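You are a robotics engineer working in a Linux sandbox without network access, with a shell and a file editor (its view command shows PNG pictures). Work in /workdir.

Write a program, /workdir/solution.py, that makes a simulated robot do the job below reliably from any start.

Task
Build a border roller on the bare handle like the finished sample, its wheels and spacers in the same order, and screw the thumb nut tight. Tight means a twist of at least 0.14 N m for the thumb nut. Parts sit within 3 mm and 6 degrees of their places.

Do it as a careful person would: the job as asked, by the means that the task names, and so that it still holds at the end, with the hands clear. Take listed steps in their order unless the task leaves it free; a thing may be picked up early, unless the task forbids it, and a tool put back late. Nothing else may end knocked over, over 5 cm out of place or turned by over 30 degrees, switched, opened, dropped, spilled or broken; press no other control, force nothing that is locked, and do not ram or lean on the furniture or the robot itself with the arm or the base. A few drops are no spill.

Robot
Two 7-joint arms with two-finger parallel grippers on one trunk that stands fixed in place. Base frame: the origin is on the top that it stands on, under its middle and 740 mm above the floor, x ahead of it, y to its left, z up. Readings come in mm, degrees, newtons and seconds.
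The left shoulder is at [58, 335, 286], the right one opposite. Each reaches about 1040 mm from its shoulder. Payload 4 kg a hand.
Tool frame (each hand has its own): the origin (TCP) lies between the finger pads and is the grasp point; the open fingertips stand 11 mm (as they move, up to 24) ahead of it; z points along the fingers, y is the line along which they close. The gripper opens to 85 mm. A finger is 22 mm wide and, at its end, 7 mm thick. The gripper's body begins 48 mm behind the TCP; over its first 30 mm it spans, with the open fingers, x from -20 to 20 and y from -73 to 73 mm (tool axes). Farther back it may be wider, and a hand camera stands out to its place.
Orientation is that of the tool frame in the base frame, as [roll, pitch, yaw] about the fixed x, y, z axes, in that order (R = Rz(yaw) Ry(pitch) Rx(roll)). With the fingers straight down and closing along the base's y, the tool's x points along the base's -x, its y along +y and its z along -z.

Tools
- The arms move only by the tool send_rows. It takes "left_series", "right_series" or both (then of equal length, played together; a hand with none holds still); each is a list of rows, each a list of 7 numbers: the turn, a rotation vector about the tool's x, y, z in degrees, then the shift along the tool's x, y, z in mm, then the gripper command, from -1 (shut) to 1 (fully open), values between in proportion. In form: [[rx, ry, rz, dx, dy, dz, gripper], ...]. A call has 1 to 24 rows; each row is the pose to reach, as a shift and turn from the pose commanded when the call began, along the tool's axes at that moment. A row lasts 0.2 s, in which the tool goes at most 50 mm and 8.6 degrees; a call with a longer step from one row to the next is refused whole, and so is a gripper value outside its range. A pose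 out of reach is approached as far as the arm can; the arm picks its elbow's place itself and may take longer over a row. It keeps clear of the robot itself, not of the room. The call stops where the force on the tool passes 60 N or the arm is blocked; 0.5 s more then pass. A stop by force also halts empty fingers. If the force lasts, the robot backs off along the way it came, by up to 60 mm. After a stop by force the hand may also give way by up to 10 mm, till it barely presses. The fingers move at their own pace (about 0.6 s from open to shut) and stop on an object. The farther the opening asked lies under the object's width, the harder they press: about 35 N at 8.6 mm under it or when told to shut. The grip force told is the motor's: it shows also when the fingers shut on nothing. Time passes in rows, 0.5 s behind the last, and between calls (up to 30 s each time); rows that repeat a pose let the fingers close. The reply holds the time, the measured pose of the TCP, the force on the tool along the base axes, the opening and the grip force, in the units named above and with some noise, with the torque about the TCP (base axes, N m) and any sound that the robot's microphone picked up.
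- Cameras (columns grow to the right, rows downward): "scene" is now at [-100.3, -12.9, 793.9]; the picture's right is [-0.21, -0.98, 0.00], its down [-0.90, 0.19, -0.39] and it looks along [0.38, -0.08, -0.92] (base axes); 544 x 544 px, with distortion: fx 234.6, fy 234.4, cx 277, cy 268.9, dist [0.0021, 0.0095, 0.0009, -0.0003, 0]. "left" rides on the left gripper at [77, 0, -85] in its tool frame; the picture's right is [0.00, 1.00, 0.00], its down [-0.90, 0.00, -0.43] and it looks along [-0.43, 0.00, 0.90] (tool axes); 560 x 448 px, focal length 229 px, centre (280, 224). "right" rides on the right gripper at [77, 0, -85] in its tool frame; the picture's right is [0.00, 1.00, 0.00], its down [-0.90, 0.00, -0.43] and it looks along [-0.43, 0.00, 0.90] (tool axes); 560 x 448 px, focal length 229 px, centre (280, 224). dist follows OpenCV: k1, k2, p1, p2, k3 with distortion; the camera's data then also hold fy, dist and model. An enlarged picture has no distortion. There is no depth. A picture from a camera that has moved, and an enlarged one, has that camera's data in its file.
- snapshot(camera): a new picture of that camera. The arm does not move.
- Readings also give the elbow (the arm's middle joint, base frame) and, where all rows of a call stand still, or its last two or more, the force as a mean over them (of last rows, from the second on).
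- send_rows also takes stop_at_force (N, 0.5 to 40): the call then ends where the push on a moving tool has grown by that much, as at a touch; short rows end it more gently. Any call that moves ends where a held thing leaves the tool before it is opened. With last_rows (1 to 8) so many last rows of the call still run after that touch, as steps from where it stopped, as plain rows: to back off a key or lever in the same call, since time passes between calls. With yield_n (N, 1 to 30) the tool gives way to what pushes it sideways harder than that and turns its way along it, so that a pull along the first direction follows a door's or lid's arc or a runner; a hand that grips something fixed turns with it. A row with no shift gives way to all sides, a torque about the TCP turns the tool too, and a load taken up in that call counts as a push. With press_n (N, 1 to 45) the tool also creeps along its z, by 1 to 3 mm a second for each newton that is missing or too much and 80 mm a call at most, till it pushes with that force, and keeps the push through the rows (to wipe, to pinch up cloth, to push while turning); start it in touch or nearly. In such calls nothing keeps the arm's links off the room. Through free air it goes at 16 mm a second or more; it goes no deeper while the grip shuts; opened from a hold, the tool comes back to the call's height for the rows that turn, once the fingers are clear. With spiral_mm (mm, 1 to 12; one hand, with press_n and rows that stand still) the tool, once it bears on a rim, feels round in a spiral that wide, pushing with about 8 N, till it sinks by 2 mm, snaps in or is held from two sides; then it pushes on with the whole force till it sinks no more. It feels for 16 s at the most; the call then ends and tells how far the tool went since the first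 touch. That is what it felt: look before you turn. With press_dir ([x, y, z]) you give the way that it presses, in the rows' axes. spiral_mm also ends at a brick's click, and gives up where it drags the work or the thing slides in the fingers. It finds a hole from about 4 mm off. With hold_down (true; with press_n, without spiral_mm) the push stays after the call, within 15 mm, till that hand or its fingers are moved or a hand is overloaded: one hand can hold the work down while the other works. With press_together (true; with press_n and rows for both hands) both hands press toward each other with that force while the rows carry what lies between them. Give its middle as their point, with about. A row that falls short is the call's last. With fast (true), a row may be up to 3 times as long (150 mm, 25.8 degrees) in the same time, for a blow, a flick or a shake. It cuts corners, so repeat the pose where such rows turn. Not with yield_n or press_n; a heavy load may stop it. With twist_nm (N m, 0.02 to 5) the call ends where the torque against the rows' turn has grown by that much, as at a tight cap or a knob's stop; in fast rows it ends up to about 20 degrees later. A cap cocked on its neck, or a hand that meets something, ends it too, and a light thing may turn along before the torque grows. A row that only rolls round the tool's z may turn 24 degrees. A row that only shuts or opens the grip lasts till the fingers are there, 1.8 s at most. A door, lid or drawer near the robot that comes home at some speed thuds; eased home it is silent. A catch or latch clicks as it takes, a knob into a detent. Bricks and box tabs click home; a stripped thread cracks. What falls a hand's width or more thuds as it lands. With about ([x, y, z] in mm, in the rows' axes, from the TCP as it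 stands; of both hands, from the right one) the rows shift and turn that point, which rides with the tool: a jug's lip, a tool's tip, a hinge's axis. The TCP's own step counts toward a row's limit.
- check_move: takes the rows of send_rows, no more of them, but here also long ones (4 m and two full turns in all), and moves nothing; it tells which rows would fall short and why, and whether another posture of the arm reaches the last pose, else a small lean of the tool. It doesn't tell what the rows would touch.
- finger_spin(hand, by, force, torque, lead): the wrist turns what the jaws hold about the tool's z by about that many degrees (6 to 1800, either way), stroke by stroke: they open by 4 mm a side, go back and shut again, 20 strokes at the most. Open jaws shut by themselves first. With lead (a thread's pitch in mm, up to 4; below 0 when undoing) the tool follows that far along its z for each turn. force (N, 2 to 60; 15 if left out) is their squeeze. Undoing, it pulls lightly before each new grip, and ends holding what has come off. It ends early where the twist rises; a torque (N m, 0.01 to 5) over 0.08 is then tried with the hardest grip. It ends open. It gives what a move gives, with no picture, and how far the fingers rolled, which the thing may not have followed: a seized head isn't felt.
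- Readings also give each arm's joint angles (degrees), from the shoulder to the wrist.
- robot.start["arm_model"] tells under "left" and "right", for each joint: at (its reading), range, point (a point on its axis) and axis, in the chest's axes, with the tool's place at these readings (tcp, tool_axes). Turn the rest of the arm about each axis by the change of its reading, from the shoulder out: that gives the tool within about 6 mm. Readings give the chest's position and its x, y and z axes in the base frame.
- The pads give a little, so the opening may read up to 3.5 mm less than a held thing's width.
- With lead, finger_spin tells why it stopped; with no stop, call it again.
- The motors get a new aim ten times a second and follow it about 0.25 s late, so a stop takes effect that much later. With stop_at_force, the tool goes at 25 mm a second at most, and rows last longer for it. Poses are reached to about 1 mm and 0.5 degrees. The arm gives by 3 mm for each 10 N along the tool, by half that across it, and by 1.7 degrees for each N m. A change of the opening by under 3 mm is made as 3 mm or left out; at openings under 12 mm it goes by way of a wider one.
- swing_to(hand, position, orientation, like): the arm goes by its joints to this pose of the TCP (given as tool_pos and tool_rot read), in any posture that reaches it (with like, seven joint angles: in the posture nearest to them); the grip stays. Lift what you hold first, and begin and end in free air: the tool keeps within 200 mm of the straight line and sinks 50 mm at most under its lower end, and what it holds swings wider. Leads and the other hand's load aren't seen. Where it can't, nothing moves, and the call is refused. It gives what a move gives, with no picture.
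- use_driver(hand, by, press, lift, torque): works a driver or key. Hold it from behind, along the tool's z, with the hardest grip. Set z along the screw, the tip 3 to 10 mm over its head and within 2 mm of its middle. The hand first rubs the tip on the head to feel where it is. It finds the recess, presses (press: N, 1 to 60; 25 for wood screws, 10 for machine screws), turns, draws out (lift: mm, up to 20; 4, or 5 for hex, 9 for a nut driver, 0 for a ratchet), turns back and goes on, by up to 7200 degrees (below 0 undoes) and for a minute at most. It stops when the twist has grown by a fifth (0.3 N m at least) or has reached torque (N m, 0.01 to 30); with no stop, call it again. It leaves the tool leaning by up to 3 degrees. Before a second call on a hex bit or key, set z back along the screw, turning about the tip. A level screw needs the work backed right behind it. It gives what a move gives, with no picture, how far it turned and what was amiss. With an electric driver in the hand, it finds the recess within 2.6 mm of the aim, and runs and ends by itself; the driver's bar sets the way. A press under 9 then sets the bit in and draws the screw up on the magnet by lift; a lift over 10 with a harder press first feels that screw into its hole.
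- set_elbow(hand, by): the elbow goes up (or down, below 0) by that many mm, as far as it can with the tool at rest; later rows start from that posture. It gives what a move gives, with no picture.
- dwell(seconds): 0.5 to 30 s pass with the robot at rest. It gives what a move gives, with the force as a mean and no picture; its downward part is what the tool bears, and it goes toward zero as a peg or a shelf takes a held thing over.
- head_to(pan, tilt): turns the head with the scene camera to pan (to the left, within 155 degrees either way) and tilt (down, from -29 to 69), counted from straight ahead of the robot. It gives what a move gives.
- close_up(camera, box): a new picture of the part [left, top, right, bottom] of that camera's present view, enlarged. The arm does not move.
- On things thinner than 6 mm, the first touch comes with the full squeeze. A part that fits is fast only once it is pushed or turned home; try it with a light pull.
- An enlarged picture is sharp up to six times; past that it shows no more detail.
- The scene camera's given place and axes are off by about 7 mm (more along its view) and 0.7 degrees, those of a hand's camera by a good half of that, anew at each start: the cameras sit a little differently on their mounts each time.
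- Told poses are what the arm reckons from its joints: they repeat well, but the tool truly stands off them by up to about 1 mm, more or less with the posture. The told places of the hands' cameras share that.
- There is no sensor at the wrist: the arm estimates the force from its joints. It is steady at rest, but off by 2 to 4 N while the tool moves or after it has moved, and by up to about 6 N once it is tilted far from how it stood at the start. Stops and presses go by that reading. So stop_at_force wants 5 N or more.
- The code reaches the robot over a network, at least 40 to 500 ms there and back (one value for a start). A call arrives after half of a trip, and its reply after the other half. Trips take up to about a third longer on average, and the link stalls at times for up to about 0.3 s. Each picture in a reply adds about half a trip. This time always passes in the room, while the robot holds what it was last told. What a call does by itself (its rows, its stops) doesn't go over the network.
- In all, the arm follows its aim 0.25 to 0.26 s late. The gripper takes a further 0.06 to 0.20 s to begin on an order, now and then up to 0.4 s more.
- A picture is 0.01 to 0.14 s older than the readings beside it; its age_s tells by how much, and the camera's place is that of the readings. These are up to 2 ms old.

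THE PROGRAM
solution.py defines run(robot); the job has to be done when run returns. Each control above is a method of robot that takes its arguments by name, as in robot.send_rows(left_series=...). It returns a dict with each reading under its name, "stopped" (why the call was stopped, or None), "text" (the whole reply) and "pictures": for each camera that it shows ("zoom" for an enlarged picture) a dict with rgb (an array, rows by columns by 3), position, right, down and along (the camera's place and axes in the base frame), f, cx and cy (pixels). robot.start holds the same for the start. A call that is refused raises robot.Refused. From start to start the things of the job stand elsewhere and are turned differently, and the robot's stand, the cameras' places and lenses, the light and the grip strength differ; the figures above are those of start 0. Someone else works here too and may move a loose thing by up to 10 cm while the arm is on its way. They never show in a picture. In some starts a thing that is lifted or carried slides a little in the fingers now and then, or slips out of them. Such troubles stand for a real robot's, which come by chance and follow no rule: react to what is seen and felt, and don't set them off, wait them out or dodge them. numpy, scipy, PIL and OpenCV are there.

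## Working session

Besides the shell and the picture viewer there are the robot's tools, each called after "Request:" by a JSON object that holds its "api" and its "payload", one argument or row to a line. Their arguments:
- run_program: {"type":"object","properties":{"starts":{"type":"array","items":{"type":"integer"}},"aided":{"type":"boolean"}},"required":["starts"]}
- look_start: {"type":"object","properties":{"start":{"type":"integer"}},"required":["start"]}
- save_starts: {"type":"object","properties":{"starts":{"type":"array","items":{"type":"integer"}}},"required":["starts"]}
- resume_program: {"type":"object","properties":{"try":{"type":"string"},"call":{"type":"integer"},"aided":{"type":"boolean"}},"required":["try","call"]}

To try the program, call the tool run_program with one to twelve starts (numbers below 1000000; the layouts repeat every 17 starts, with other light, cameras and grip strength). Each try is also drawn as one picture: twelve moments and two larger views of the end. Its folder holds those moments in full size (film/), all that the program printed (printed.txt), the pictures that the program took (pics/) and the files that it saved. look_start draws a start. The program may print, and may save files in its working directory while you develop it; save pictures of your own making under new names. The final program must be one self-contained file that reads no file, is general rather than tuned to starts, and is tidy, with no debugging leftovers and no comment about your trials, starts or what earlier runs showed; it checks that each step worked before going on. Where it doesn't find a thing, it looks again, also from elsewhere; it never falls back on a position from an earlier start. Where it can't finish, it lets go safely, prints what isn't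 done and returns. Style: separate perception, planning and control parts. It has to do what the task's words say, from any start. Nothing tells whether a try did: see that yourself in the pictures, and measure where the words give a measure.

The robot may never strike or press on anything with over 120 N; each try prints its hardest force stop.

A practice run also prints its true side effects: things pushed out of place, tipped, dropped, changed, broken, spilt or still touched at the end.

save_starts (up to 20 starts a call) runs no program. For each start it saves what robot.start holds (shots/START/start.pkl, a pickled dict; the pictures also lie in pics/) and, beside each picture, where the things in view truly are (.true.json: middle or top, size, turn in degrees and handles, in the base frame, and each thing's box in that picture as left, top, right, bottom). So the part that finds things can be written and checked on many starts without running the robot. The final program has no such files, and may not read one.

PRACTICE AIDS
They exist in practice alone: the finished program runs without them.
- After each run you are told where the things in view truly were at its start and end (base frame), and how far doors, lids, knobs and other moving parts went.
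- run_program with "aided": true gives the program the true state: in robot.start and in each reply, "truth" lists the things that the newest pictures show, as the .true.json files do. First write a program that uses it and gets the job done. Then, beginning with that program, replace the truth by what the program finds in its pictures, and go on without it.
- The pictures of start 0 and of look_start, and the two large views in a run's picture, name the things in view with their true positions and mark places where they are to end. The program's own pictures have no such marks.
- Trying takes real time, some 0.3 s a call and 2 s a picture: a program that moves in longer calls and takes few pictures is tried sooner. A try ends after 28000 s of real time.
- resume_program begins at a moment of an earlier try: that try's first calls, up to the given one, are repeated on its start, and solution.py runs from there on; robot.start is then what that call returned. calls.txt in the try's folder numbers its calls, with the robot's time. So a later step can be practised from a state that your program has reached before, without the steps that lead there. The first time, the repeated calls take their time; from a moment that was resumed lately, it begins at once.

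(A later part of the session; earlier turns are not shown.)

```bash
cd /workdir; sed -n 200,540p src/60_job.py
```

```text
            if self.look_again(thing, 10) < 4:
                grasp.pose = followed(grasp.pose, before, thing)
                return grasp
        raise Trouble(f'the {thing.kind.name} does not keep still')

    def close_on(self, hand, grasp, kind):
        """Takes the open fingers to a grasp, feeling their way, and shuts them."""
        hand.go(grasp.pose.along(-22))
        hand.move(grasp.pose, step=5, stop_at_force=TOUCH)
        if hand.miss(grasp.pose) > 3.0:
            raise Trouble(f'the fingers met something on the way to the {kind.name}')
        hand.grip(0)
        if not -4 < hand.width - kind.width < 4:
            hand.grip(grasp.opening)
            raise Trouble(f'the fingers missed the {kind.name}')

    def pick(self, thing):
        hand = self.hand
        self.close_on(hand, self.approach(thing), thing.kind)
        hand.load = Thing(thing.kind, hand.pose.inverse() @ thing.pose, colour=thing.colour)
        if thing in self.loose:
            self.loose.remove(thing)
        hand.go(hand.aim.shifted(12 * UP), hand.aim.shifted(32 * UP))

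    def look_in_hand(self):
        hand, load = self.hand, self.hand.load
        expected = hand.pose @ load.pose
        self.rig.tag = 'held ' + load.kind.name  # DBG
        view = self.look(expected.along(load.kind.height / 2).p, max(load.kind.rim[1], load.kind.height / 2) + 10)
        view.blockers = [(FINGER, hand.pose.shifted(hand.pose.R @ [0, side * (load.kind.width / 2 + 3.5), fingertip(hand.width)]))
                         for side in (-1, 1)]
        hand.check_load()
        score, pose = locate_held(view, load.kind, expected)
        log('held', round(score, 2), (hand.pose.inverse() @ pose).p, (hand.pose.inverse() @ pose).axis * 57.3, 'was', load.pose.p, load.pose.axis * 57.3)  # DBG
        if score < 0.52:
            raise Trouble(f'the {load.kind.name} cannot be made out between the fingers')
        load.pose = hand.pose.inverse() @ pose

    def put_down(self, places):
        """Sets the load down at the best of these (cost, pose) and lets go; returns it."""
        hand, load = self.hand, self.hand.load
        options = []
        for cost, pose in places:
            resting = pose @ load.pose.inverse()
            tool = released(resting, load.kind.width, ground(self.board), gap=0.2)
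            options.append(Option(cost + 2 * (tool.p - resting.p)[2], tool, tool.shifted(25 * UP), load.kind.width + 16))
        choice = self.best(options, hand, load.kind.width, but=self.handle if load.kind.has_grip else None)
        hand.travel(choice.entry, then=[choice.pose])
        hand.move(choice.pose.shifted(-1.5 * UP), step=2, stop_at_force=TOUCH)
        hand.check_load()
        hand.let_go()
        hand.go(hand.aim.along(-25))
        return Thing(load.kind, choice.pose @ load.pose, colour=load.colour)

    def set_aside(self):
        """Stands the part in the hand on a free place on the board; returns it."""
        hand = self.hand
        self.loose.append(self.put_down(part_places(self.board, hand.load, hand.pose.p, bulk(self.things()), hand.linkage.shoulder)))
        return self.loose[-1]

    def places_for_handle(self, away=0.0):
        return handle_places(self.board, self.handle, bulk(self.things(but=self.handle)), self.holder.linkage.shoulder, away)

    def settle_handle(self):
        """Sees to it that the handle lies where both hands have room to work on it."""
        self.search(lambda: self.handle, 'handle')
        lies_well = partial(handle_lies_well, self.board, shoulder=self.holder.linkage.shoulder)
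        if self.cramped or not lies_well(self.handle.pose):
            places = self.places_for_handle(away=60 * self.cramped)
            self.cramped = False
            if not places:
                raise Trouble('there is no room for the handle')
            self.pick(self.handle)
            self.handle = self.put_down(places)
            self.hand.opening = FULL_OPENING
            self.hand.rise()
            self.look_again(self.handle, 20)
        if not lies_well(self.handle.pose):
            raise Trouble('the handle does not lie well')

    # Stacking

    def spindle(self, extra=None):
        """Looks at the top of the axle, and brings the handle's place and the core's turn up to date."""
        hand = self.hand
        self.rig.tag = 'spindle'  # DBG
        view = self.look(self.axle().along(75 if self.fitted else 55).p, 30)
        if hand.load:
            view.blockers = [(hand.load.kind.shape, hand.pose @ hand.load.pose)]
        seen = locate_spindle(view, self.axle(), self.fitted, extra)
        if seen is None:
            raise Trouble('the handle is not where it was')
        self.key = seen.yaw
        self.handle.pose = Pose(seen.p, self.handle.pose.upright().R)

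    def axle(self):
        """The pose of the axle's foot, turned like the core."""
        return Pose(self.handle.pose.p).spun(self.key)

    def seat(self, kind):
        """Where a part of this kind is to sit next."""
        return self.axle().along(seats([*self.fitted, kind])[-1])

    def way_on(self):
        """Tool poses that lead the load to its seat: beside the axle, where the camera sees both; over it; down."""
        hand, load = self.hand, self.hand.load
        kind = load.kind
        tools = [self.seat(kind).spun(a) @ load.pose.inverse() for a in range(0, 360, 60 if kind in KEYED else 20)]
        tools = [released(tool, kind.width, bulk([self.handle])) for tool in tools]
        choice = self.best([Option(0, tool, tool.shifted(40 * UP), kind.width + 16) for tool in tools], hand, kind.width, but=self.handle)
        above = lifted(choice.pose, hand.spheres, CROSSING_HEIGHT)
        return above.shifted(-48 * heading(above.yaw)), above, choice.pose

    def line_up(self):
        """Brings the load exactly over the axle; returns the tool's pose with the load on its seat."""
        hand, load = self.hand, self.hand.load
        kind = load.kind
        self.spindle()
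        self.look_in_hand()
        if not holds_well(load):
            raise Trouble(f'the {kind.name} has shifted in the fingers')
        spin = (hand.pose @ load.pose).upright().yaw - self.key
        home = self.seat(kind).spun(spin - wrap(spin, 60) if kind in KEYED else spin) @ load.pose.inverse()
        to_tip = self.axle().p[2] + AXLE_TIP - self.seat(kind).p[2]
        hand.go(home.shifted((to_tip + 9) * UP), home.shifted((to_tip + 4) * UP))
        return home

    def slide_on(self):
        """Lowers the load over the axle and lets it go at its seat."""
        hand, kind = self.hand, self.hand.load.kind
        beside, above, down = self.way_on()
        hand.travel(beside, then=[above, down])
        goal = released(self.line_up(), kind.width, bulk([self.handle]))
        for attempt in range(4):
            if attempt < 3:
                hand.move(goal, step=3, stop_at_force=TOUCH)
            else:
                hand.move(hand.aim.shifted(5 * UP))
                hand.move(hand.aim, press_n=8, spiral_mm=2, press_dir=(hand.aim.R.T @ -UP).tolist())
            hand.check_load()
            log('short', hand.pose.p[2] - goal.p[2])  # DBG
            if hand.pose.p[2] < goal.p[2] + (6.5 if attempt else 2):
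                return hand.let_go()
        raise Trouble(f'the {kind.name} does not slide on')

    def start_nut(self):
        """Sets the nut on the axle's tip and turns it till the thread holds it."""
        hand = self.hand
        beside, above, down = self.way_on()
        hand.travel(above, then=[beside, down])
        self.hold_handle()
        hand.go(beside)
        home = self.line_up()
        hand.move(home, step=1, stop_at_force=5)
        hand.check_load()
        log('nut above home', hand.pose.p - home.p)  # DBG
        if hand.pose.p[2] - home.p[2] > AXLE_TIP - seats([NUT])[0] - 0.5:
            raise Trouble('the nut missed the thread')
        hand.spin(720, PITCH, TWISTS[-1])

    def on_axle(self, wanted):
        """Looks down the axle; returns the wanted part if it is on there, else None."""
        hand, kind = self.hand, wanted.kind
        hand.rise()
        hand.opening = FULL_OPENING
        hand.travel(aiming(self.axle().along(AXLE_TIP).p, (0, 0, 45), tool_facing(-UP, hand.pose.yaw + 180)))
        self.spindle(extra=kind)
        self.handle.kind = roller(self.fitted)
        seat = self.seat(kind)
        self.rig.tag = 'seat'  # DBG
        view = self.look(seat.along(max(kind.height, 70 - seat.p[2])).p, 50)
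        view.blockers = [(self.handle.kind.shape, self.axle())]
        part = locate_on_axle(view, kind, self.axle(), seats([*self.fitted, kind])[-1])
        log('seat', kind.name, part and (round(part.score, 2), part.pose.p - seat.p, round(part.pose.tilt, 1)))  # DBG
        return part if part and same_part(part, wanted) else None

    def gap(self, part):
        """How far a part on the axle is from its seat."""
        return abs(part.pose.p[2] - self.seat(part.kind).p[2])

    def push_home(self, part):
        """Presses a part that hangs on the axle down with the fingertips."""
        hand, opening = self.hand, 22 if part.kind in KEYED else 12
        hand.grip(opening)
        tool = aiming(self.seat(part.kind).along(part.kind.height).p, (0, 0, fingertip(opening)), hand.aim.R)
        hand.go(lifted(tool, hand.spheres, CROSSING_HEIGHT - 10))
        hand.move(tool.shifted(-2 * UP), step=3, stop_at_force=2 * TOUCH)

    def fetch(self, wanted):
        """Takes the wanted part into the hand, in a way that suits the axle."""
        part = self.search(lambda: self.loose_part(wanted), wanted.kind.name)
        for _ in range(5):
            self.pick(part)
            if holds_well(self.hand.load):
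                return
            self.look_in_hand()
            part = self.set_aside()
        raise Trouble(f'the {wanted.kind.name} cannot be taken squarely')

    def put_on(self, wanted):
        """Sees to it that a part is on the axle; returns it as it is seen there."""
        self.settle_handle()
        part = self.on_axle(wanted)
        if part is None:
            self.fetch(wanted)
            self.start_nut() if wanted.kind is NUT else self.slide_on()
            part = self.on_axle(wanted)
        if part is None:
            raise Trouble(f'the {wanted.kind.name} is not on the axle')
        return part

    def fit(self, wanted):
        """Gets a part onto its seat."""
        part = self.put_on(wanted)
        if self.gap(part) > SEAT_TOLERANCE:
            self.push_home(part)
            part = self.put_on(wanted)
        if self.gap(part) > SEAT_TOLERANCE:
            self.pick(part)
            raise Trouble(f'the {part.kind.name} got caught on the axle')
        self.fitted.append(part.kind)
        self.handle.kind = roller(self.fitted)

    # Tightening

    def hold_handle(self):
        holder, handle = self.holder, self.handle
        if holder.opening == 0:
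            return
        hold = self.best(holds(handle, ground(self.board)), holder, handle.kind.width, reserved=sweep(handle))
        holder.opening = hold.opening
        holder.travel(hold.entry, then=[hold.pose])
        self.close_on(holder, hold, handle.kind)

    def release_handle(self):
        holder = self.holder
        if holder.opening == 0:
            holder.grip(holder.width + 18)
        if holder.pose.p[2] < CROSSING_HEIGHT:
            holder.move(holder.aim.along(-45))
        if holder.miss(HOLDER_REST) > 10:
            holder.travel(HOLDER_REST)

    def tighten(self, wanted):
        """Runs the nut down, and twists it till it stays put under a twist well over the one asked for."""
        hand = self.hand
        nut = self.put_on(wanted)
        self.hold_handle()
        twists = list(TWISTS)
        for _ in range(6):
            twist = twists.pop(0) if self.gap(nut) < SEAT_TOLERANCE else twists[0]
            grasp = min(grasps(Thing(NUT, nut.pose.upright()), Obstacles()),
                        key=lambda option: option.cost + hand.pose.angle_to(option.pose) / 120)
            hand.opening = grasp.opening
            hand.go(grasp.entry)
            self.close_on(hand, grasp, NUT)
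            resisted = hand.spin(360 * (self.gap(nut) / PITCH + 1.5), PITCH, twist) and hand.spin(45, PITCH, twist)
            nut = self.on_axle(wanted)
            if nut is None or not twists:
                break
            if resisted and self.gap(nut) < SEAT_TOLERANCE:
                return
        raise Trouble('the nut does not get tight')

    # The whole

    def get_rid_of_load(self):
        hand = self.hand
        if hand.load.kind.has_grip:
            self.handle = self.put_down(self.places_for_handle())
        else:
            self.rig.tag = 'glance'  # DBG
            self.handle = self.find_handle([self.look(self.axle().p, 200)]) or self.handle
            self.set_aside()

    def free_hands(self):
        """Leaves both hands empty and over the things on the table."""
        hand = self.hand
        hand.rise()
        self.release_handle()
        if hand.has_load:
            self.get_rid_of_load()
        hand.load = None
        hand.rise()

    def persist(self, step, *arguments):
        """Carries out a step; after any trouble it frees the hands, looks round afresh and tries again."""
        self.chosen, self.doubted = [], []
        for attempt in range(ATTEMPTS):
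            try:
                if attempt:
                    self.free_hands()
                if attempt and self.handle:
                    self.take_stock(self.overviews(shift=75 * (attempt % 3 == 0)))
                return step(*arguments)
            except Trouble as trouble:
                log('TROUBLE', trouble)  # DBG
                if attempt == ATTEMPTS - 1:
                    raise
                print(f'Trying again: {trouble}.')
                self.cramped = isinstance(trouble, Crowded) and attempt > 0
                self.chosen, self.doubted = [], self.doubted + self.chosen

    def build(self):
        self.persist(self.study)
        while self.to_fit:
            self.persist(self.tighten if self.to_fit[0].kind is NUT else self.fit, self.to_fit[0])
            self.to_fit.pop(0)

    def withdraw(self):
        """Lets go safely and takes the hands clear of the work, as far as that can be done."""
        with suppress(Trouble):
            self.free_hands()
        with suppress(Trouble):
            if self.hand.has_load:
                self.hand.lower_and_let_go()
            self.hand.travel(BUILDER_REST)
        with suppress(Trouble):
            self.release_handle()


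def run(robot):
    job = Job(robot)
    try:
        job.build()
        print('The roller is built like the sample, and its thumb nut is tight.')
    except Trouble as trouble:
        parts = ', '.join(part.kind.name for part in job.to_fit) or 'all parts'
        print(f'Giving up: {trouble}. Not done: fitting {parts}; tightening the thumb nut.')
    finally:
        job.withdraw()
```

Request:
{"api": "run_program", "payload": {
  "starts": [102,103,104,105,106,107,108,109,110,111,112,113]
}}

```text
start 102: the program ran to its end; ended at 646 s after 242 calls; force stops 0; side effects: none; picture: runs/026_start102/film.png
truly, at the start (base frame, mm): roller handle middle [342.0, 28.0, 54.0], turned 132.0 degrees; roller core middle [139.0, 41.0, 32.0], turned 42.0 degrees; pink pattern wheel middle [545.0, 87.0, 15.0], turned 25.0 degrees; black spacer middle [97.0, -10.0, 5.0], turned -102.0 degrees; green pattern wheel middle [169.0, -161.0, 15.0], turned 41.0 degrees; black spacer middle [525.0, 177.0, 13.0], turned -109.0 degrees; yellow pattern wheel middle [192.0, -39.0, 15.0], turned 131.0 degrees; end collar middle [141.0, -227.0, 13.0], turned 80.0 degrees; thumb nut middle [428.0, 99.0, 15.0], turned -18.0 degrees; sample roller middle [452.0, 230.0, 56.0], turned 46.0 degrees; roller parts board middle [339.0, 30.0, 4.0], turned 46.0 degrees; green t-shirt middle [381.0, 386.0, 23.0], its own corners (two of the hem, then the upper outer ends) [[458.0, 337.0, 2.0], [450.0, 429.0, 15.0], [404.0, 488.0, 11.0], [334.0, 290.0, 1.0]], the middle of its top edge [328.0, 485.0, 14.0], 24% lying open
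truly, at the end (base frame, mm): roller handle middle [321.0, -16.0, 54.0], turned -95.0 degrees; pink pattern wheel middle [325.0, 48.0, 27.0], turned 54.0 degrees; green pattern wheel middle [325.0, 48.0, 50.0], turned 52.0 degrees; black spacer middle [326.0, 48.0, 38.0], turned -129.0 degrees; yellow pattern wheel middle [325.0, 48.0, 73.0], turned 112.0 degrees; end collar middle [326.0, 48.0, 85.0], turned 125.0 degrees; thumb nut middle [326.0, 48.0, 98.0], turned 1.0 degrees; green t-shirt middle [381.0, 386.0, 23.0], its own corners (two of the hem, then the upper outer ends) [[458.0, 337.0, 2.0], [450.0, 429.0, 15.0], [404.0, 488.0, 11.0], [334.0, 290.0, 1.0]], the middle of its top edge [328.0, 485.0, 14.0], 24% lying open; lantern post middle [539.0, 546.0, 65.0], turned 45.0 degrees; lantern post middle [578.0, 507.0, 65.0], turned 45.0 degrees; sample roller middle [452.0, 230.0, 56.0], turned 46.0 degrees; purple lantern panel middle [523.0, 602.0, 57.0], turned 45.0 degrees; green lantern panel middle [499.0, 626.0, 57.0], turned 45.0 degrees; lantern post middle [578.0, 586.0, 65.0], turned 45.0 degrees; purple lantern panel middle [475.0, 650.0, 57.0], turned 45.0 degrees; lantern post middle [617.0, 547.0, 65.0], turned 45.0 degrees
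Trying again: the core slipped out of the fingers.
The roller is built like the sample, and its thumb nut is tight.

start 103: the program ran to its end; ended at 659 s after 249 calls; force stops 0; side effects: none; picture: runs/026_start103/film.png
truly, at the start (base frame, mm): roller handle middle [343.0, 108.0, 54.0], turned -136.0 degrees; roller core middle [174.0, 92.0, 13.0], turned -129.0 degrees; pink pattern wheel middle [621.0, 228.0, 15.0], turned -169.0 degrees; black spacer middle [140.0, 32.0, 5.0], turned 104.0 degrees; green pattern wheel middle [219.0, -195.0, 15.0], turned 129.0 degrees; black spacer middle [553.0, 105.0, 13.0], turned 166.0 degrees; yellow pattern wheel middle [398.0, -64.0, 14.0], turned -117.0 degrees; end collar middle [81.0, -100.0, 13.0], turned 118.0 degrees; thumb nut middle [479.0, 50.0, 15.0], turned 12.0 degrees; sample roller middle [486.0, 267.0, 56.0], turned 45.0 degrees; green t-shirt middle [416.0, 422.0, 23.0], its own corners (two of the hem, then the upper outer ends) [[493.0, 373.0, 2.0], [485.0, 464.0, 15.0], [439.0, 523.0, 11.0], [369.0, 325.0, 1.0]], the middle of its top edge [364.0, 521.0, 14.0], 24% lying open; roller parts board middle [371.0, 67.0, 4.0], turned 45.0 degrees; lantern post middle [613.0, 542.0, 65.0], turned 45.0 degrees; lantern post middle [574.0, 581.0, 65.0], turned 45.0 degrees; lantern post middle [653.0, 582.0, 65.0], turned 45.0 degrees; lantern post middle [614.0, 621.0, 65.0], turned 45.0 degrees
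truly, at the end (base frame, mm): roller handle middle [342.0, 111.0, 54.0], turned -137.0 degrees; pink pattern wheel middle [389.0, 155.0, 27.0], turned 171.0 degrees; green pattern wheel middle [388.0, 155.0, 50.0], turned 109.0 degrees; black spacer middle [389.0, 155.0, 38.0], turned 171.0 degrees; yellow pattern wheel middle [388.0, 155.0, 73.0], turned -132.0 degrees; end collar middle [389.0, 155.0, 85.0], turned 135.0 degrees; thumb nut middle [389.0, 155.0, 98.0], turned 6.0 degrees; green t-shirt middle [416.0, 422.0, 23.0], its own corners (two of the hem, then the upper outer ends) [[493.0, 373.0, 2.0], [485.0, 464.0, 15.0], [439.0, 523.0, 11.0], [369.0, 325.0, 1.0]], the middle of its top edge [364.0, 521.0, 14.0], 24% lying open; sample roller middle [485.0, 267.0, 56.0], turned 45.0 degrees; lantern post middle [574.0, 581.0, 65.0], turned 45.0 degrees; lantern post middle [613.0, 542.0, 65.0], turned 45.0 degrees; purple lantern panel middle [558.0, 637.0, 57.0], turned 45.0 degrees; green lantern panel middle [534.0, 661.0, 57.0], turned 45.0 degrees; purple lantern panel middle [510.0, 685.0, 57.0], turned 45.0 degrees; lantern post middle [614.0, 621.0, 65.0], turned 45.0 degrees; lantern post middle [653.0, 582.0, 65.0], turned 45.0 degrees
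The roller is built like the sample, and its thumb nut is tight.

start 104: the program ran to its end; ended at 555 s after 233 calls; force stops 0; side effects: none; picture: runs/026_start104/film.png
truly, at the start (base frame, mm): roller handle middle [342.0, 123.0, 54.0], turned 45.0 degrees; roller core middle [264.0, 2.0, 40.0], turned -10.0 degrees; pink pattern wheel middle [502.0, 113.0, 15.0], turned 45.0 degrees; black spacer middle [292.0, -111.0, 13.0], turned -5.0 degrees; green pattern wheel middle [130.0, -132.0, 15.0], turned -29.0 degrees; black spacer middle [634.0, 221.0, 13.0], turned -139.0 degrees; yellow pattern wheel middle [387.0, -40.0, 15.0], turned 129.0 degrees; end collar middle [176.0, -199.0, 13.0], turned -53.0 degrees; thumb nut middle [465.0, 64.0, 15.0], turned 155.0 degrees; sample roller middle [486.0, 267.0, 56.0], turned 45.0 degrees; green t-shirt middle [416.0, 421.0, 23.0], its own corners (two of the hem, then the upper outer ends) [[493.0, 372.0, 2.0], [485.0, 464.0, 15.0], [439.0, 523.0, 11.0], [369.0, 325.0, 1.0]], the middle of its top edge [364.0, 520.0, 14.0], 24% lying open; roller parts board middle [371.0, 67.0, 4.0], turned 45.0 degrees; lantern post middle [613.0, 542.0, 65.0], turned 45.0 degrees; lantern post middle [574.0, 581.0, 65.0], turned 45.0 degrees
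truly, at the end (base frame, mm): roller handle middle [333.0, 27.0, 54.0], turned -106.0 degrees; roller core middle [350.0, 89.0, 48.0], turned -14.0 degrees; pink pattern wheel middle [350.0, 90.0, 27.0], turned 46.0 degrees; black spacer middle [350.0, 89.0, 38.0], turned -14.0 degrees; green pattern wheel middle [350.0, 90.0, 50.0], turned -14.0 degrees; black spacer middle [350.0, 89.0, 61.0], turned -135.0 degrees; yellow pattern wheel middle [350.0, 89.0, 73.0], turned 107.0 degrees; end collar middle [350.0, 89.0, 85.0], turned -60.0 degrees; thumb nut middle [350.0, 89.0, 98.0], turned 156.0 degrees; green t-shirt middle [416.0, 421.0, 23.0], its own corners (two of the hem, then the upper outer ends) [[493.0, 372.0, 2.0], [485.0, 464.0, 15.0], [439.0, 523.0, 11.0], [369.0, 325.0, 1.0]], the middle of its top edge [364.0, 520.0, 14.0], 24% lying open; sample roller middle [485.0, 266.0, 56.0], turned 45.0 degrees; lantern post middle [574.0, 581.0, 65.0], turned 45.0 degrees; lantern post middle [613.0, 542.0, 65.0], turned 45.0 degrees; purple lantern panel middle [558.0, 637.0, 57.0], turned 45.0 degrees; green lantern panel middle [534.0, 661.0, 57.0], turned 45.0 degrees; purple lantern panel middle [510.0, 685.0, 57.0], turned 45.0 degrees
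The roller is built like the sample, and its thumb nut is tight.

start 105: the program ran to its end; ended at 695 s after 278 calls; force stops 0; side effects: none; picture: runs/026_start105/film.png
truly, at the start (base frame, mm): roller handle middle [283.0, 87.0, 54.0], turned 39.0 degrees; roller core middle [131.0, 29.0, 32.0], turned -115.0 degrees; pink pattern wheel middle [532.0, 106.0, 15.0], turned 137.0 degrees; black spacer middle [33.0, -186.0, 5.0], turned 41.0 degrees; green pattern wheel middle [170.0, -112.0, 15.0], turned 173.0 degrees; black spacer middle [546.0, 225.0, 13.0], turned 179.0 degrees; yellow pattern wheel middle [364.0, -83.0, 15.0], turned 31.0 degrees; end collar middle [109.0, -223.0, 9.0], turned -64.0 degrees; thumb nut middle [462.0, -7.0, 9.0], turned -98.0 degrees; sample roller middle [450.0, 231.0, 56.0], turned 45.0 degrees; green t-shirt middle [381.0, 386.0, 23.0], its own corners (two of the hem, then the upper outer ends) [[458.0, 337.0, 2.0], [450.0, 429.0, 15.0], [404.0, 488.0, 11.0], [334.0, 290.0, 1.0]], the middle of its top edge [328.0, 485.0, 14.0], 24% lying open; roller parts board middle [336.0, 32.0, 4.0], turned 45.0 degrees; lantern post middle [578.0, 507.0, 65.0], turned 45.0 degrees; lantern post middle [539.0, 546.0, 65.0], turned 45.0 degrees
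truly, at the end (base frame, mm): roller handle middle [284.0, 26.0, 54.0], turned -166.0 degrees; pink pattern wheel middle [346.0, 41.0, 27.0], turned 129.0 degrees; green pattern wheel middle [346.0, 41.0, 50.0], turned -171.0 degrees; black spacer middle [346.0, 41.0, 61.0], turned -171.0 degrees; yellow pattern wheel middle [346.0, 41.0, 73.0], turned 9.0 degrees; end collar middle [346.0, 41.0, 85.0], turned -85.0 degrees; thumb nut middle [346.0, 41.0, 98.0], turned -129.0 degrees; green t-shirt middle [381.0, 386.0, 23.0], its own corners (two of the hem, then the upper outer ends) [[458.0, 337.0, 2.0], [450.0, 429.0, 15.0], [404.0, 488.0, 11.0], [334.0, 290.0, 1.0]], the middle of its top edge [328.0, 485.0, 14.0], 24% lying open; lantern post middle [539.0, 546.0, 65.0], turned 45.0 degrees; lantern post middle [578.0, 507.0, 65.0], turned 45.0 degrees; sample roller middle [450.0, 231.0, 56.0], turned 45.0 degrees; purple lantern panel middle [523.0, 602.0, 57.0], turned 45.0 degrees; green lantern panel middle [499.0, 626.0, 57.0], turned 45.0 degrees; lantern post middle [578.0, 586.0, 65.0], turned 45.0 degrees; purple lantern panel middle [475.0, 650.0, 57.0], turned 45.0 degrees; lantern post middle [617.0, 547.0, 65.0], turned 45.0 degrees
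Trying again: the nut missed the thread.
The roller is built like the sample, and its thumb nut is tight.

start 106: the program ran to its end; ended at 582 s after 255 calls; force stops 0; side effects: none; picture: runs/026_start106/film.png
truly, at the start (base frame, mm): roller handle middle [361.0, 64.0, 54.0], turned -145.0 degrees; roller core middle [198.0, 34.0, 40.0], turned 110.0 degrees; pink pattern wheel middle [535.0, 88.0, 15.0], turned -173.0 degrees; black spacer middle [147.0, 7.0, 9.0], turned 132.0 degrees; green pattern wheel middle [211.0, -148.0, 15.0], turned 24.0 degrees; black spacer middle [597.0, 151.0, 13.0], turned 148.0 degrees; yellow pattern wheel middle [392.0, -56.0, 15.0], turned -57.0 degrees; end collar middle [100.0, -124.0, 13.0], turned 138.0 degrees; thumb nut middle [442.0, 53.0, 15.0], turned -135.0 degrees; sample roller middle [486.0, 267.0, 56.0], turned 45.0 degrees; roller parts board middle [371.0, 67.0, 4.0], turned 45.0 degrees; green t-shirt middle [416.0, 422.0, 23.0], its own corners (two of the hem, then the upper outer ends) [[493.0, 373.0, 2.0], [485.0, 464.0, 15.0], [439.0, 523.0, 11.0], [369.0, 325.0, 1.0]], the middle of its top edge [364.0, 521.0, 14.0], 24% lying open
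truly, at the end (base frame, mm): roller handle middle [361.0, 66.0, 54.0], turned -145.0 degrees; roller core middle [414.0, 102.0, 48.0], turned 110.0 degrees; pink pattern wheel middle [414.0, 103.0, 27.0], turned 170.0 degrees; green pattern wheel middle [414.0, 103.0, 50.0], turned 50.0 degrees; black spacer middle [414.0, 102.0, 38.0], turned 170.0 degrees; yellow pattern wheel middle [414.0, 103.0, 73.0], turned -70.0 degrees; end collar middle [414.0, 103.0, 85.0], turned 141.0 degrees; thumb nut middle [414.0, 102.0, 98.0], turned -144.0 degrees; green t-shirt middle [416.0, 422.0, 23.0], its own corners (two of the hem, then the upper outer ends) [[493.0, 373.0, 2.0], [485.0, 464.0, 15.0], [439.0, 523.0, 11.0], [369.0, 325.0, 1.0]], the middle of its top edge [364.0, 521.0, 14.0], 24% lying open; sample roller middle [486.0, 267.0, 56.0], turned 45.0 degrees; lantern post middle [574.0, 581.0, 65.0], turned 45.0 degrees; lantern post middle [613.0, 542.0, 65.0], turned 45.0 degrees; purple lantern panel middle [558.0, 637.0, 57.0], turned 45.0 degrees; green lantern panel middle [534.0, 661.0, 57.0], turned 45.0 degrees; purple lantern panel middle [510.0, 685.0, 57.0], turned 45.0 degrees; lantern post middle [614.0, 621.0, 65.0], turned 45.0 degrees
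Trying again: swing_to was refused: it found no way there; nothing moved.
The roller is built like the sample, and its thumb nut is tight.

start 107: the program ran to its end; ended at 529 s after 234 calls; force stops 0; side effects: none; picture: runs/026_start107/film.png
truly, at the start (base frame, mm): roller handle middle [260.0, 84.0, 54.0], turned -15.0 degrees; roller core middle [210.0, -61.0, 40.0], turned -1.0 degrees; pink pattern wheel middle [491.0, 177.0, 15.0], turned 130.0 degrees; black spacer middle [165.0, -112.0, 13.0], turned -108.0 degrees; green pattern wheel middle [153.0, -218.0, 15.0], turned -76.0 degrees; black spacer middle [590.0, 215.0, 13.0], turned -126.0 degrees; yellow pattern wheel middle [280.0, -98.0, 15.0], turned 133.0 degrees; end collar middle [97.0, -1.0, 5.0], turned 12.0 degrees; thumb nut middle [358.0, -117.0, 7.0], turned 42.0 degrees; sample roller middle [450.0, 231.0, 56.0], turned 45.0 degrees; roller parts board middle [336.0, 32.0, 4.0], turned 45.0 degrees; green t-shirt middle [381.0, 386.0, 23.0], its own corners (two of the hem, then the upper outer ends) [[458.0, 337.0, 2.0], [450.0, 429.0, 15.0], [404.0, 488.0, 11.0], [334.0, 290.0, 1.0]], the middle of its top edge [328.0, 485.0, 14.0], 24% lying open; lantern post middle [578.0, 507.0, 65.0], turned 45.0 degrees; lantern post middle [539.0, 546.0, 65.0], turned 45.0 degrees
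truly, at the end (base frame, mm): roller handle middle [295.0, 36.0, 54.0], turned -165.0 degrees; roller core middle [358.0, 53.0, 48.0], turned -10.0 degrees; pink pattern wheel middle [358.0, 53.0, 27.0], turned 110.0 degrees; green pattern wheel middle [358.0, 53.0, 50.0], turned -70.0 degrees; black spacer middle [358.0, 53.0, 38.0], turned -130.0 degrees; yellow pattern wheel middle [358.0, 52.0, 73.0], turned 110.0 degrees; end collar middle [358.0, 52.0, 85.0], turned 12.0 degrees; thumb nut middle [357.0, 53.0, 98.0], turned 48.0 degrees; green t-shirt middle [381.0, 386.0, 23.0], its own corners (two of the hem, then the upper outer ends) [[458.0, 337.0, 2.0], [450.0, 429.0, 15.0], [404.0, 488.0, 11.0], [334.0, 290.0, 1.0]], the middle of its top edge [328.0, 485.0, 14.0], 24% lying open; lantern post middle [539.0, 546.0, 65.0], turned 45.0 degrees; lantern post middle [578.0, 507.0, 65.0], turned 45.0 degrees; sample roller middle [450.0, 231.0, 56.0], turned 45.0 degrees; purple lantern panel middle [523.0, 602.0, 57.0], turned 45.0 degrees; green lantern panel middle [499.0, 626.0, 57.0], turned 45.0 degrees; lantern post middle [578.0, 586.0, 65.0], turned 45.0 degrees; purple lantern panel middle [475.0, 650.0, 57.0], turned 45.0 degrees
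The roller is built like the sample, and its thumb nut is tight.

start 108: the program ran to its end; ended at 531 s after 217 calls; force stops 0; side effects: none; picture: runs/026_start108/film.png
truly, at the start (base frame, mm): roller handle middle [317.0, 107.0, 54.0], turned -147.0 degrees; roller core middle [367.0, 39.0, 40.0], turned 118.0 degrees; pink pattern wheel middle [582.0, 258.0, 15.0], turned -137.0 degrees; black spacer middle [134.0, -28.0, 13.0], turned -98.0 degrees; green pattern wheel middle [243.0, -163.0, 15.0], turned -122.0 degrees; black spacer middle [592.0, 159.0, 13.0], turned -32.0 degrees; yellow pattern wheel middle [172.0, 89.0, 7.0], turned 67.0 degrees; end collar middle [123.0, -200.0, 5.0], turned 147.0 degrees; thumb nut middle [448.0, 88.0, 15.0], turned -148.0 degrees; sample roller middle [486.0, 267.0, 56.0], turned 45.0 degrees; roller parts board middle [371.0, 67.0, 4.0], turned 45.0 degrees; green t-shirt middle [416.0, 422.0, 23.0], its own corners (two of the hem, then the upper outer ends) [[493.0, 373.0, 2.0], [485.0, 464.0, 15.0], [439.0, 523.0, 11.0], [369.0, 325.0, 1.0]], the middle of its top edge [364.0, 521.0, 14.0], 24% lying open; lantern post middle [613.0, 542.0, 65.0], turned 45.0 degrees; lantern post middle [574.0, 581.0, 65.0], turned 45.0 degrees; lantern post middle [653.0, 582.0, 65.0], turned 45.0 degrees
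truly, at the end (base frame, mm): roller handle middle [317.0, 108.0, 54.0], turned -148.0 degrees; roller core middle [371.0, 141.0, 48.0], turned 109.0 degrees; pink pattern wheel middle [371.0, 142.0, 27.0], turned -131.0 degrees; green pattern wheel middle [371.0, 142.0, 50.0], turned -131.0 degrees; black spacer middle [371.0, 141.0, 38.0], turned -11.0 degrees; yellow pattern wheel middle [371.0, 142.0, 73.0], turned 49.0 degrees; end collar middle [371.0, 142.0, 85.0], turned 143.0 degrees; thumb nut middle [371.0, 142.0, 98.0], turned -144.0 degrees; green t-shirt middle [416.0, 422.0, 23.0], its own corners (two of the hem, then the upper outer ends) [[493.0, 373.0, 2.0], [485.0, 464.0, 15.0], [439.0, 523.0, 11.0], [369.0, 325.0, 1.0]], the middle of its top edge [364.0, 521.0, 14.0], 24% lying open; sample roller middle [486.0, 267.0, 56.0], turned 45.0 degrees; lantern post middle [574.0, 581.0, 65.0], turned 45.0 degrees; lantern post middle [613.0, 542.0, 65.0], turned 45.0 degrees; purple lantern panel middle [558.0, 637.0, 57.0], turned 45.0 degrees; green lantern panel middle [534.0, 661.0, 57.0], turned 45.0 degrees; purple lantern panel middle [510.0, 685.0, 57.0], turned 45.0 degrees; lantern post middle [614.0, 621.0, 65.0], turned 45.0 degrees
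The roller is built like the sample, and its thumb nut is tight.

start 109: the program ran to its end; ended at 666 s after 254 calls; force stops 0; side effects: none; picture: runs/026_start109/film.png
truly, at the start (base frame, mm): roller handle middle [303.0, 58.0, 54.0], turned 139.0 degrees; roller core middle [423.0, -4.0, 40.0], turned 171.0 degrees; pink pattern wheel middle [502.0, 113.0, 15.0], turned 45.0 degrees; black spacer middle [145.0, -6.0, 11.0], turned -132.0 degrees; green pattern wheel middle [189.0, -226.0, 14.0], turned -179.0 degrees; black spacer middle [603.0, 148.0, 12.0], turned 180.0 degrees; yellow pattern wheel middle [237.0, 12.0, 15.0], turned -2.0 degrees; end collar middle [201.0, -92.0, 13.0], turned -76.0 degrees; thumb nut middle [407.0, 81.0, 15.0], turned 150.0 degrees; sample roller middle [486.0, 267.0, 56.0], turned 45.0 degrees; lantern post middle [613.0, 542.0, 65.0], turned 45.0 degrees; green t-shirt middle [416.0, 422.0, 23.0], its own corners (two of the hem, then the upper outer ends) [[493.0, 373.0, 2.0], [485.0, 464.0, 15.0], [439.0, 523.0, 11.0], [369.0, 325.0, 1.0]], the middle of its top edge [364.0, 521.0, 14.0], 24% lying open; lantern post middle [574.0, 581.0, 65.0], turned 45.0 degrees; lantern post middle [653.0, 582.0, 65.0], turned 45.0 degrees; lantern post middle [614.0, 621.0, 65.0], turned 45.0 degrees; roller parts board middle [371.0, 67.0, 4.0], turned 45.0 degrees
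truly, at the end (base frame, mm): roller handle middle [323.0, -20.0, 54.0], turned -95.0 degrees; roller core middle [328.0, 44.0, 48.0], turned 170.0 degrees; pink pattern wheel middle [328.0, 44.0, 27.0], turned 50.0 degrees; green pattern wheel middle [328.0, 44.0, 50.0], turned 170.0 degrees; black spacer middle [328.0, 44.0, 38.0], turned 170.0 degrees; yellow pattern wheel middle [328.0, 44.0, 73.0], turned -10.0 degrees; end collar middle [328.0, 44.0, 85.0], turned -78.0 degrees; thumb nut middle [328.0, 44.0, 98.0], turned 151.0 degrees; green t-shirt middle [416.0, 422.0, 23.0], its own corners (two of the hem, then the upper outer ends) [[493.0, 373.0, 2.0], [485.0, 464.0, 15.0], [439.0, 523.0, 11.0], [369.0, 325.0, 1.0]], the middle of its top edge [364.0, 521.0, 14.0], 24% lying open; sample roller middle [485.0, 266.0, 56.0], turned 45.0 degrees; lantern post middle [574.0, 581.0, 65.0], turned 45.0 degrees; lantern post middle [613.0, 542.0, 65.0], turned 45.0 degrees; purple lantern panel middle [558.0, 637.0, 57.0], turned 45.0 degrees; green lantern panel middle [534.0, 661.0, 57.0], turned 45.0 degrees; purple lantern panel middle [510.0, 685.0, 57.0], turned 45.0 degrees; lantern post middle [614.0, 621.0, 65.0], turned 45.0 degrees
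The roller is built like the sample, and its thumb nut is tight.

start 110: the program ran to its end; ended at 794 s after 324 calls; force stops 0; side effects: none; picture: runs/026_start110/film.png
truly, at the start (base frame, mm): roller handle middle [217.0, 79.0, 53.0], turned 155.0 degrees; roller core middle [407.0, -7.0, 40.0], turned 87.0 degrees; pink pattern wheel middle [509.0, 120.0, 15.0], turned -70.0 degrees; black spacer middle [212.0, -43.0, 13.0], turned 22.0 degrees; green pattern wheel middle [122.0, -9.0, 12.0], turned -126.0 degrees; black spacer middle [609.0, 215.0, 13.0], turned 131.0 degrees; yellow pattern wheel middle [287.0, -125.0, 15.0], turned -35.0 degrees; end collar middle [131.0, -125.0, 13.0], turned -88.0 degrees; thumb nut middle [635.0, 164.0, 15.0], turned 115.0 degrees; sample roller middle [489.0, 253.0, 56.0], turned 43.0 degrees; green t-shirt middle [416.0, 422.0, 23.0], its own corners (two of the hem, then the upper outer ends) [[493.0, 373.0, 2.0], [485.0, 464.0, 15.0], [439.0, 523.0, 11.0], [369.0, 325.0, 1.0]], the middle of its top edge [364.0, 521.0, 14.0], 24% lying open; roller parts board middle [367.0, 58.0, 4.0], turned 43.0 degrees; lantern post middle [613.0, 542.0, 65.0], turned 45.0 degrees; lantern post middle [574.0, 581.0, 65.0], turned 45.0 degrees; lantern post middle [653.0, 582.0, 65.0], turned 45.0 degrees; lantern post middle [614.0, 621.0, 65.0], turned 45.0 degrees
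truly, at the end (base frame, mm): roller handle middle [285.0, 73.0, 54.0], turned -155.0 degrees; roller core middle [344.0, 99.0, 48.0], turned 49.0 degrees; pink pattern wheel middle [344.0, 99.0, 27.0], turned -71.0 degrees; green pattern wheel middle [344.0, 99.0, 50.0], turned -131.0 degrees; black spacer middle [344.0, 99.0, 38.0], turned 110.0 degrees; yellow pattern wheel middle [344.0, 99.0, 73.0], turned -11.0 degrees; end collar middle [344.0, 99.0, 85.0], turned -88.0 degrees; thumb nut middle [343.0, 99.0, 98.0], turned 126.0 degrees; green t-shirt middle [416.0, 422.0, 23.0], its own corners (two of the hem, then the upper outer ends) [[493.0, 373.0, 2.0], [485.0, 464.0, 15.0], [439.0, 523.0, 11.0], [369.0, 325.0, 1.0]], the middle of its top edge [364.0, 521.0, 14.0], 24% lying open; sample roller middle [489.0, 253.0, 56.0], turned 43.0 degrees; lantern post middle [574.0, 581.0, 65.0], turned 45.0 degrees; lantern post middle [613.0, 542.0, 65.0], turned 45.0 degrees; purple lantern panel middle [558.0, 637.0, 57.0], turned 45.0 degrees; green lantern panel middle [534.0, 661.0, 57.0], turned 45.0 degrees; purple lantern panel middle [510.0, 685.0, 57.0], turned 45.0 degrees; lantern post middle [614.0, 621.0, 65.0], turned 45.0 degrees
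Trying again: the core slipped out of the fingers.
Trying again: the core cannot be made out between the fingers.
Trying again: the core slipped out of the fingers.
Trying again: the wheel is not where it was.
The roller is built like the sample, and its thumb nut is tight.

start 111: the program ran to its end; ended at 732 s after 305 calls; force stops 0; side effects: none; picture: runs/026_start111/film.png
truly, at the start (base frame, mm): roller handle middle [213.0, 138.0, 51.0], turned -44.0 degrees; roller core middle [242.0, -3.0, 40.0], turned -140.0 degrees; pink pattern wheel middle [638.0, 200.0, 15.0], turned -155.0 degrees; black spacer middle [187.0, -172.0, 13.0], turned 172.0 degrees; green pattern wheel middle [67.0, -149.0, 7.0], turned -55.0 degrees; black spacer middle [478.0, 140.0, 13.0], turned 108.0 degrees; yellow pattern wheel middle [341.0, -18.0, 15.0], turned -15.0 degrees; end collar middle [267.0, -84.0, 13.0], turned 55.0 degrees; thumb nut middle [509.0, 46.0, 11.0], turned -73.0 degrees; sample roller middle [486.0, 267.0, 56.0], turned 45.0 degrees; green t-shirt middle [416.0, 422.0, 23.0], its own corners (two of the hem, then the upper outer ends) [[493.0, 373.0, 2.0], [485.0, 464.0, 15.0], [439.0, 523.0, 11.0], [369.0, 325.0, 1.0]], the middle of its top edge [364.0, 521.0, 14.0], 24% lying open; roller parts board middle [371.0, 67.0, 4.0], turned 45.0 degrees; lantern post middle [613.0, 542.0, 65.0], turned 45.0 degrees; lantern post middle [574.0, 581.0, 65.0], turned 45.0 degrees; lantern post middle [653.0, 582.0, 65.0], turned 45.0 degrees
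truly, at the end (base frame, mm): roller handle middle [332.0, 94.0, 54.0], turned -165.0 degrees; pink pattern wheel middle [393.0, 110.0, 27.0], turned -129.0 degrees; green pattern wheel middle [393.0, 110.0, 50.0], turned -71.0 degrees; black spacer middle [393.0, 110.0, 61.0], turned 111.0 degrees; yellow pattern wheel middle [393.0, 110.0, 73.0], turned -10.0 degrees; end collar middle [393.0, 111.0, 85.0], turned 55.0 degrees; thumb nut middle [394.0, 110.0, 98.0], turned -63.0 degrees; green t-shirt middle [416.0, 422.0, 23.0], its own corners (two of the hem, then the upper outer ends) [[493.0, 373.0, 2.0], [485.0, 464.0, 15.0], [439.0, 523.0, 11.0], [369.0, 325.0, 1.0]], the middle of its top edge [364.0, 521.0, 14.0], 24% lying open; sample roller middle [486.0, 267.0, 56.0], turned 45.0 degrees; lantern post middle [574.0, 581.0, 65.0], turned 45.0 degrees; lantern post middle [613.0, 542.0, 65.0], turned 45.0 degrees; purple lantern panel middle [558.0, 637.0, 57.0], turned 45.0 degrees; green lantern panel middle [534.0, 661.0, 57.0], turned 45.0 degrees; purple lantern panel middle [510.0, 685.0, 57.0], turned 45.0 degrees; lantern post middle [614.0, 621.0, 65.0], turned 45.0 degrees; lantern post middle [653.0, 582.0, 65.0], turned 45.0 degrees
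The roller is built like the sample, and its thumb nut is tight.

start 112: the program ran to its end; ended at 682 s after 268 calls; force stops 0; side effects: none; picture: runs/026_start112/film.png
truly, at the start (base frame, mm): roller handle middle [222.0, 106.0, 52.0], turned -24.0 degrees; roller core middle [117.0, 21.0, 32.0], turned -88.0 degrees; pink pattern wheel middle [467.0, 78.0, 15.0], turned 45.0 degrees; black spacer middle [145.0, -74.0, 13.0], turned 45.0 degrees; green pattern wheel middle [178.0, -146.0, 15.0], turned -62.0 degrees; black spacer middle [548.0, 130.0, 13.0], turned -117.0 degrees; yellow pattern wheel middle [363.0, -49.0, 15.0], turned 85.0 degrees; end collar middle [95.0, -207.0, 10.0], turned -110.0 degrees; thumb nut middle [375.0, 39.0, 15.0], turned 162.0 degrees; sample roller middle [450.0, 231.0, 56.0], turned 45.0 degrees; roller parts board middle [336.0, 32.0, 4.0], turned 45.0 degrees; green t-shirt middle [381.0, 386.0, 23.0], its own corners (two of the hem, then the upper outer ends) [[458.0, 337.0, 2.0], [450.0, 429.0, 15.0], [404.0, 488.0, 11.0], [334.0, 290.0, 1.0]], the middle of its top edge [328.0, 485.0, 14.0], 24% lying open; lantern post middle [578.0, 507.0, 65.0], turned 45.0 degrees; lantern post middle [539.0, 546.0, 65.0], turned 45.0 degrees; lantern post middle [617.0, 547.0, 65.0], turned 45.0 degrees; lantern post middle [578.0, 586.0, 65.0], turned 45.0 degrees
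truly, at the end (base frame, mm): roller handle middle [288.0, 31.0, 54.0], turned -95.0 degrees; pink pattern wheel middle [295.0, 95.0, 27.0], turned 31.0 degrees; green pattern wheel middle [295.0, 95.0, 50.0], turned -89.0 degrees; black spacer middle [295.0, 95.0, 38.0], turned -91.0 degrees; yellow pattern wheel middle [294.0, 95.0, 73.0], turned 90.0 degrees; end collar middle [294.0, 95.0, 85.0], turned -151.0 degrees; thumb nut middle [294.0, 95.0, 98.0], turned 166.0 degrees; green t-shirt middle [381.0, 386.0, 23.0], its own corners (two of the hem, then the upper outer ends) [[458.0, 337.0, 2.0], [450.0, 429.0, 15.0], [404.0, 488.0, 11.0], [334.0, 290.0, 1.0]], the middle of its top edge [328.0, 485.0, 14.0], 24% lying open; lantern post middle [539.0, 546.0, 65.0], turned 45.0 degrees; lantern post middle [578.0, 507.0, 65.0], turned 45.0 degrees; sample roller middle [450.0, 231.0, 56.0], turned 45.0 degrees; purple lantern panel middle [523.0, 602.0, 57.0], turned 45.0 degrees; green lantern panel middle [499.0, 626.0, 57.0], turned 45.0 degrees; lantern post middle [578.0, 586.0, 65.0], turned 45.0 degrees; purple lantern panel middle [475.0, 650.0, 57.0], turned 45.0 degrees; lantern post middle [617.0, 547.0, 65.0], turned 45.0 degrees
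Trying again: the wheel is not where it was.
Trying again: the left hand has no room to work.
The roller is built like the sample, and its thumb nut is tight.

start 113: the program ran to its end; ended at 522 s after 220 calls; force stops 0; side effects: none; picture: runs/026_start113/film.png
truly, at the start (base frame, mm): roller handle middle [273.0, 42.0, 54.0], turned -156.0 degrees; roller core middle [167.0, 69.0, 32.0], turned 114.0 degrees; pink pattern wheel middle [631.0, 242.0, 15.0], turned -13.0 degrees; black spacer middle [161.0, -81.0, 13.0], turned -166.0 degrees; green pattern wheel middle [204.0, -155.0, 15.0], turned -43.0 degrees; black spacer middle [486.0, 169.0, 13.0], turned 176.0 degrees; yellow pattern wheel middle [413.0, -28.0, 15.0], turned 96.0 degrees; end collar middle [78.0, -161.0, 5.0], turned 52.0 degrees; thumb nut middle [482.0, 76.0, 15.0], turned -30.0 degrees; sample roller middle [486.0, 267.0, 56.0], turned 45.0 degrees; green t-shirt middle [416.0, 422.0, 23.0], its own corners (two of the hem, then the upper outer ends) [[493.0, 373.0, 2.0], [485.0, 464.0, 15.0], [439.0, 523.0, 11.0], [369.0, 325.0, 1.0]], the middle of its top edge [364.0, 521.0, 14.0], 24% lying open; roller parts board middle [371.0, 67.0, 4.0], turned 45.0 degrees; lantern post middle [613.0, 542.0, 65.0], turned 45.0 degrees; lantern post middle [574.0, 581.0, 65.0], turned 45.0 degrees; lantern post middle [653.0, 582.0, 65.0], turned 45.0 degrees; lantern post middle [614.0, 621.0, 65.0], turned 45.0 degrees
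truly, at the end (base frame, mm): roller handle middle [272.0, 43.0, 54.0], turned -156.0 degrees; pink pattern wheel middle [330.0, 69.0, 27.0], turned -9.0 degrees; green pattern wheel middle [330.0, 69.0, 50.0], turned -69.0 degrees; black spacer middle [330.0, 69.0, 38.0], turned 170.0 degrees; yellow pattern wheel middle [330.0, 69.0, 73.0], turned 111.0 degrees; end collar middle [330.0, 69.0, 85.0], turned 55.0 degrees; thumb nut middle [331.0, 69.0, 98.0], turned -28.0 degrees; green t-shirt middle [416.0, 422.0, 23.0], its own corners (two of the hem, then the upper outer ends) [[493.0, 373.0, 2.0], [485.0, 464.0, 15.0], [439.0, 523.0, 11.0], [369.0, 325.0, 1.0]], the middle of its top edge [364.0, 521.0, 14.0], 24% lying open; sample roller middle [486.0, 267.0, 56.0], turned 45.0 degrees; lantern post middle [574.0, 581.0, 65.0], turned 45.0 degrees; lantern post middle [613.0, 542.0, 65.0], turned 45.0 degrees; purple lantern panel middle [558.0, 637.0, 57.0], turned 45.0 degrees; green lantern panel middle [534.0, 661.0, 57.0], turned 45.0 degrees; purple lantern panel middle [510.0, 685.0, 57.0], turned 45.0 degrees; lantern post middle [614.0, 621.0, 65.0], turned 45.0 degrees; lantern post middle [653.0, 582.0, 65.0], turned 45.0 degrees
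The roller is built like the sample, and its thumb nut is tight.
```

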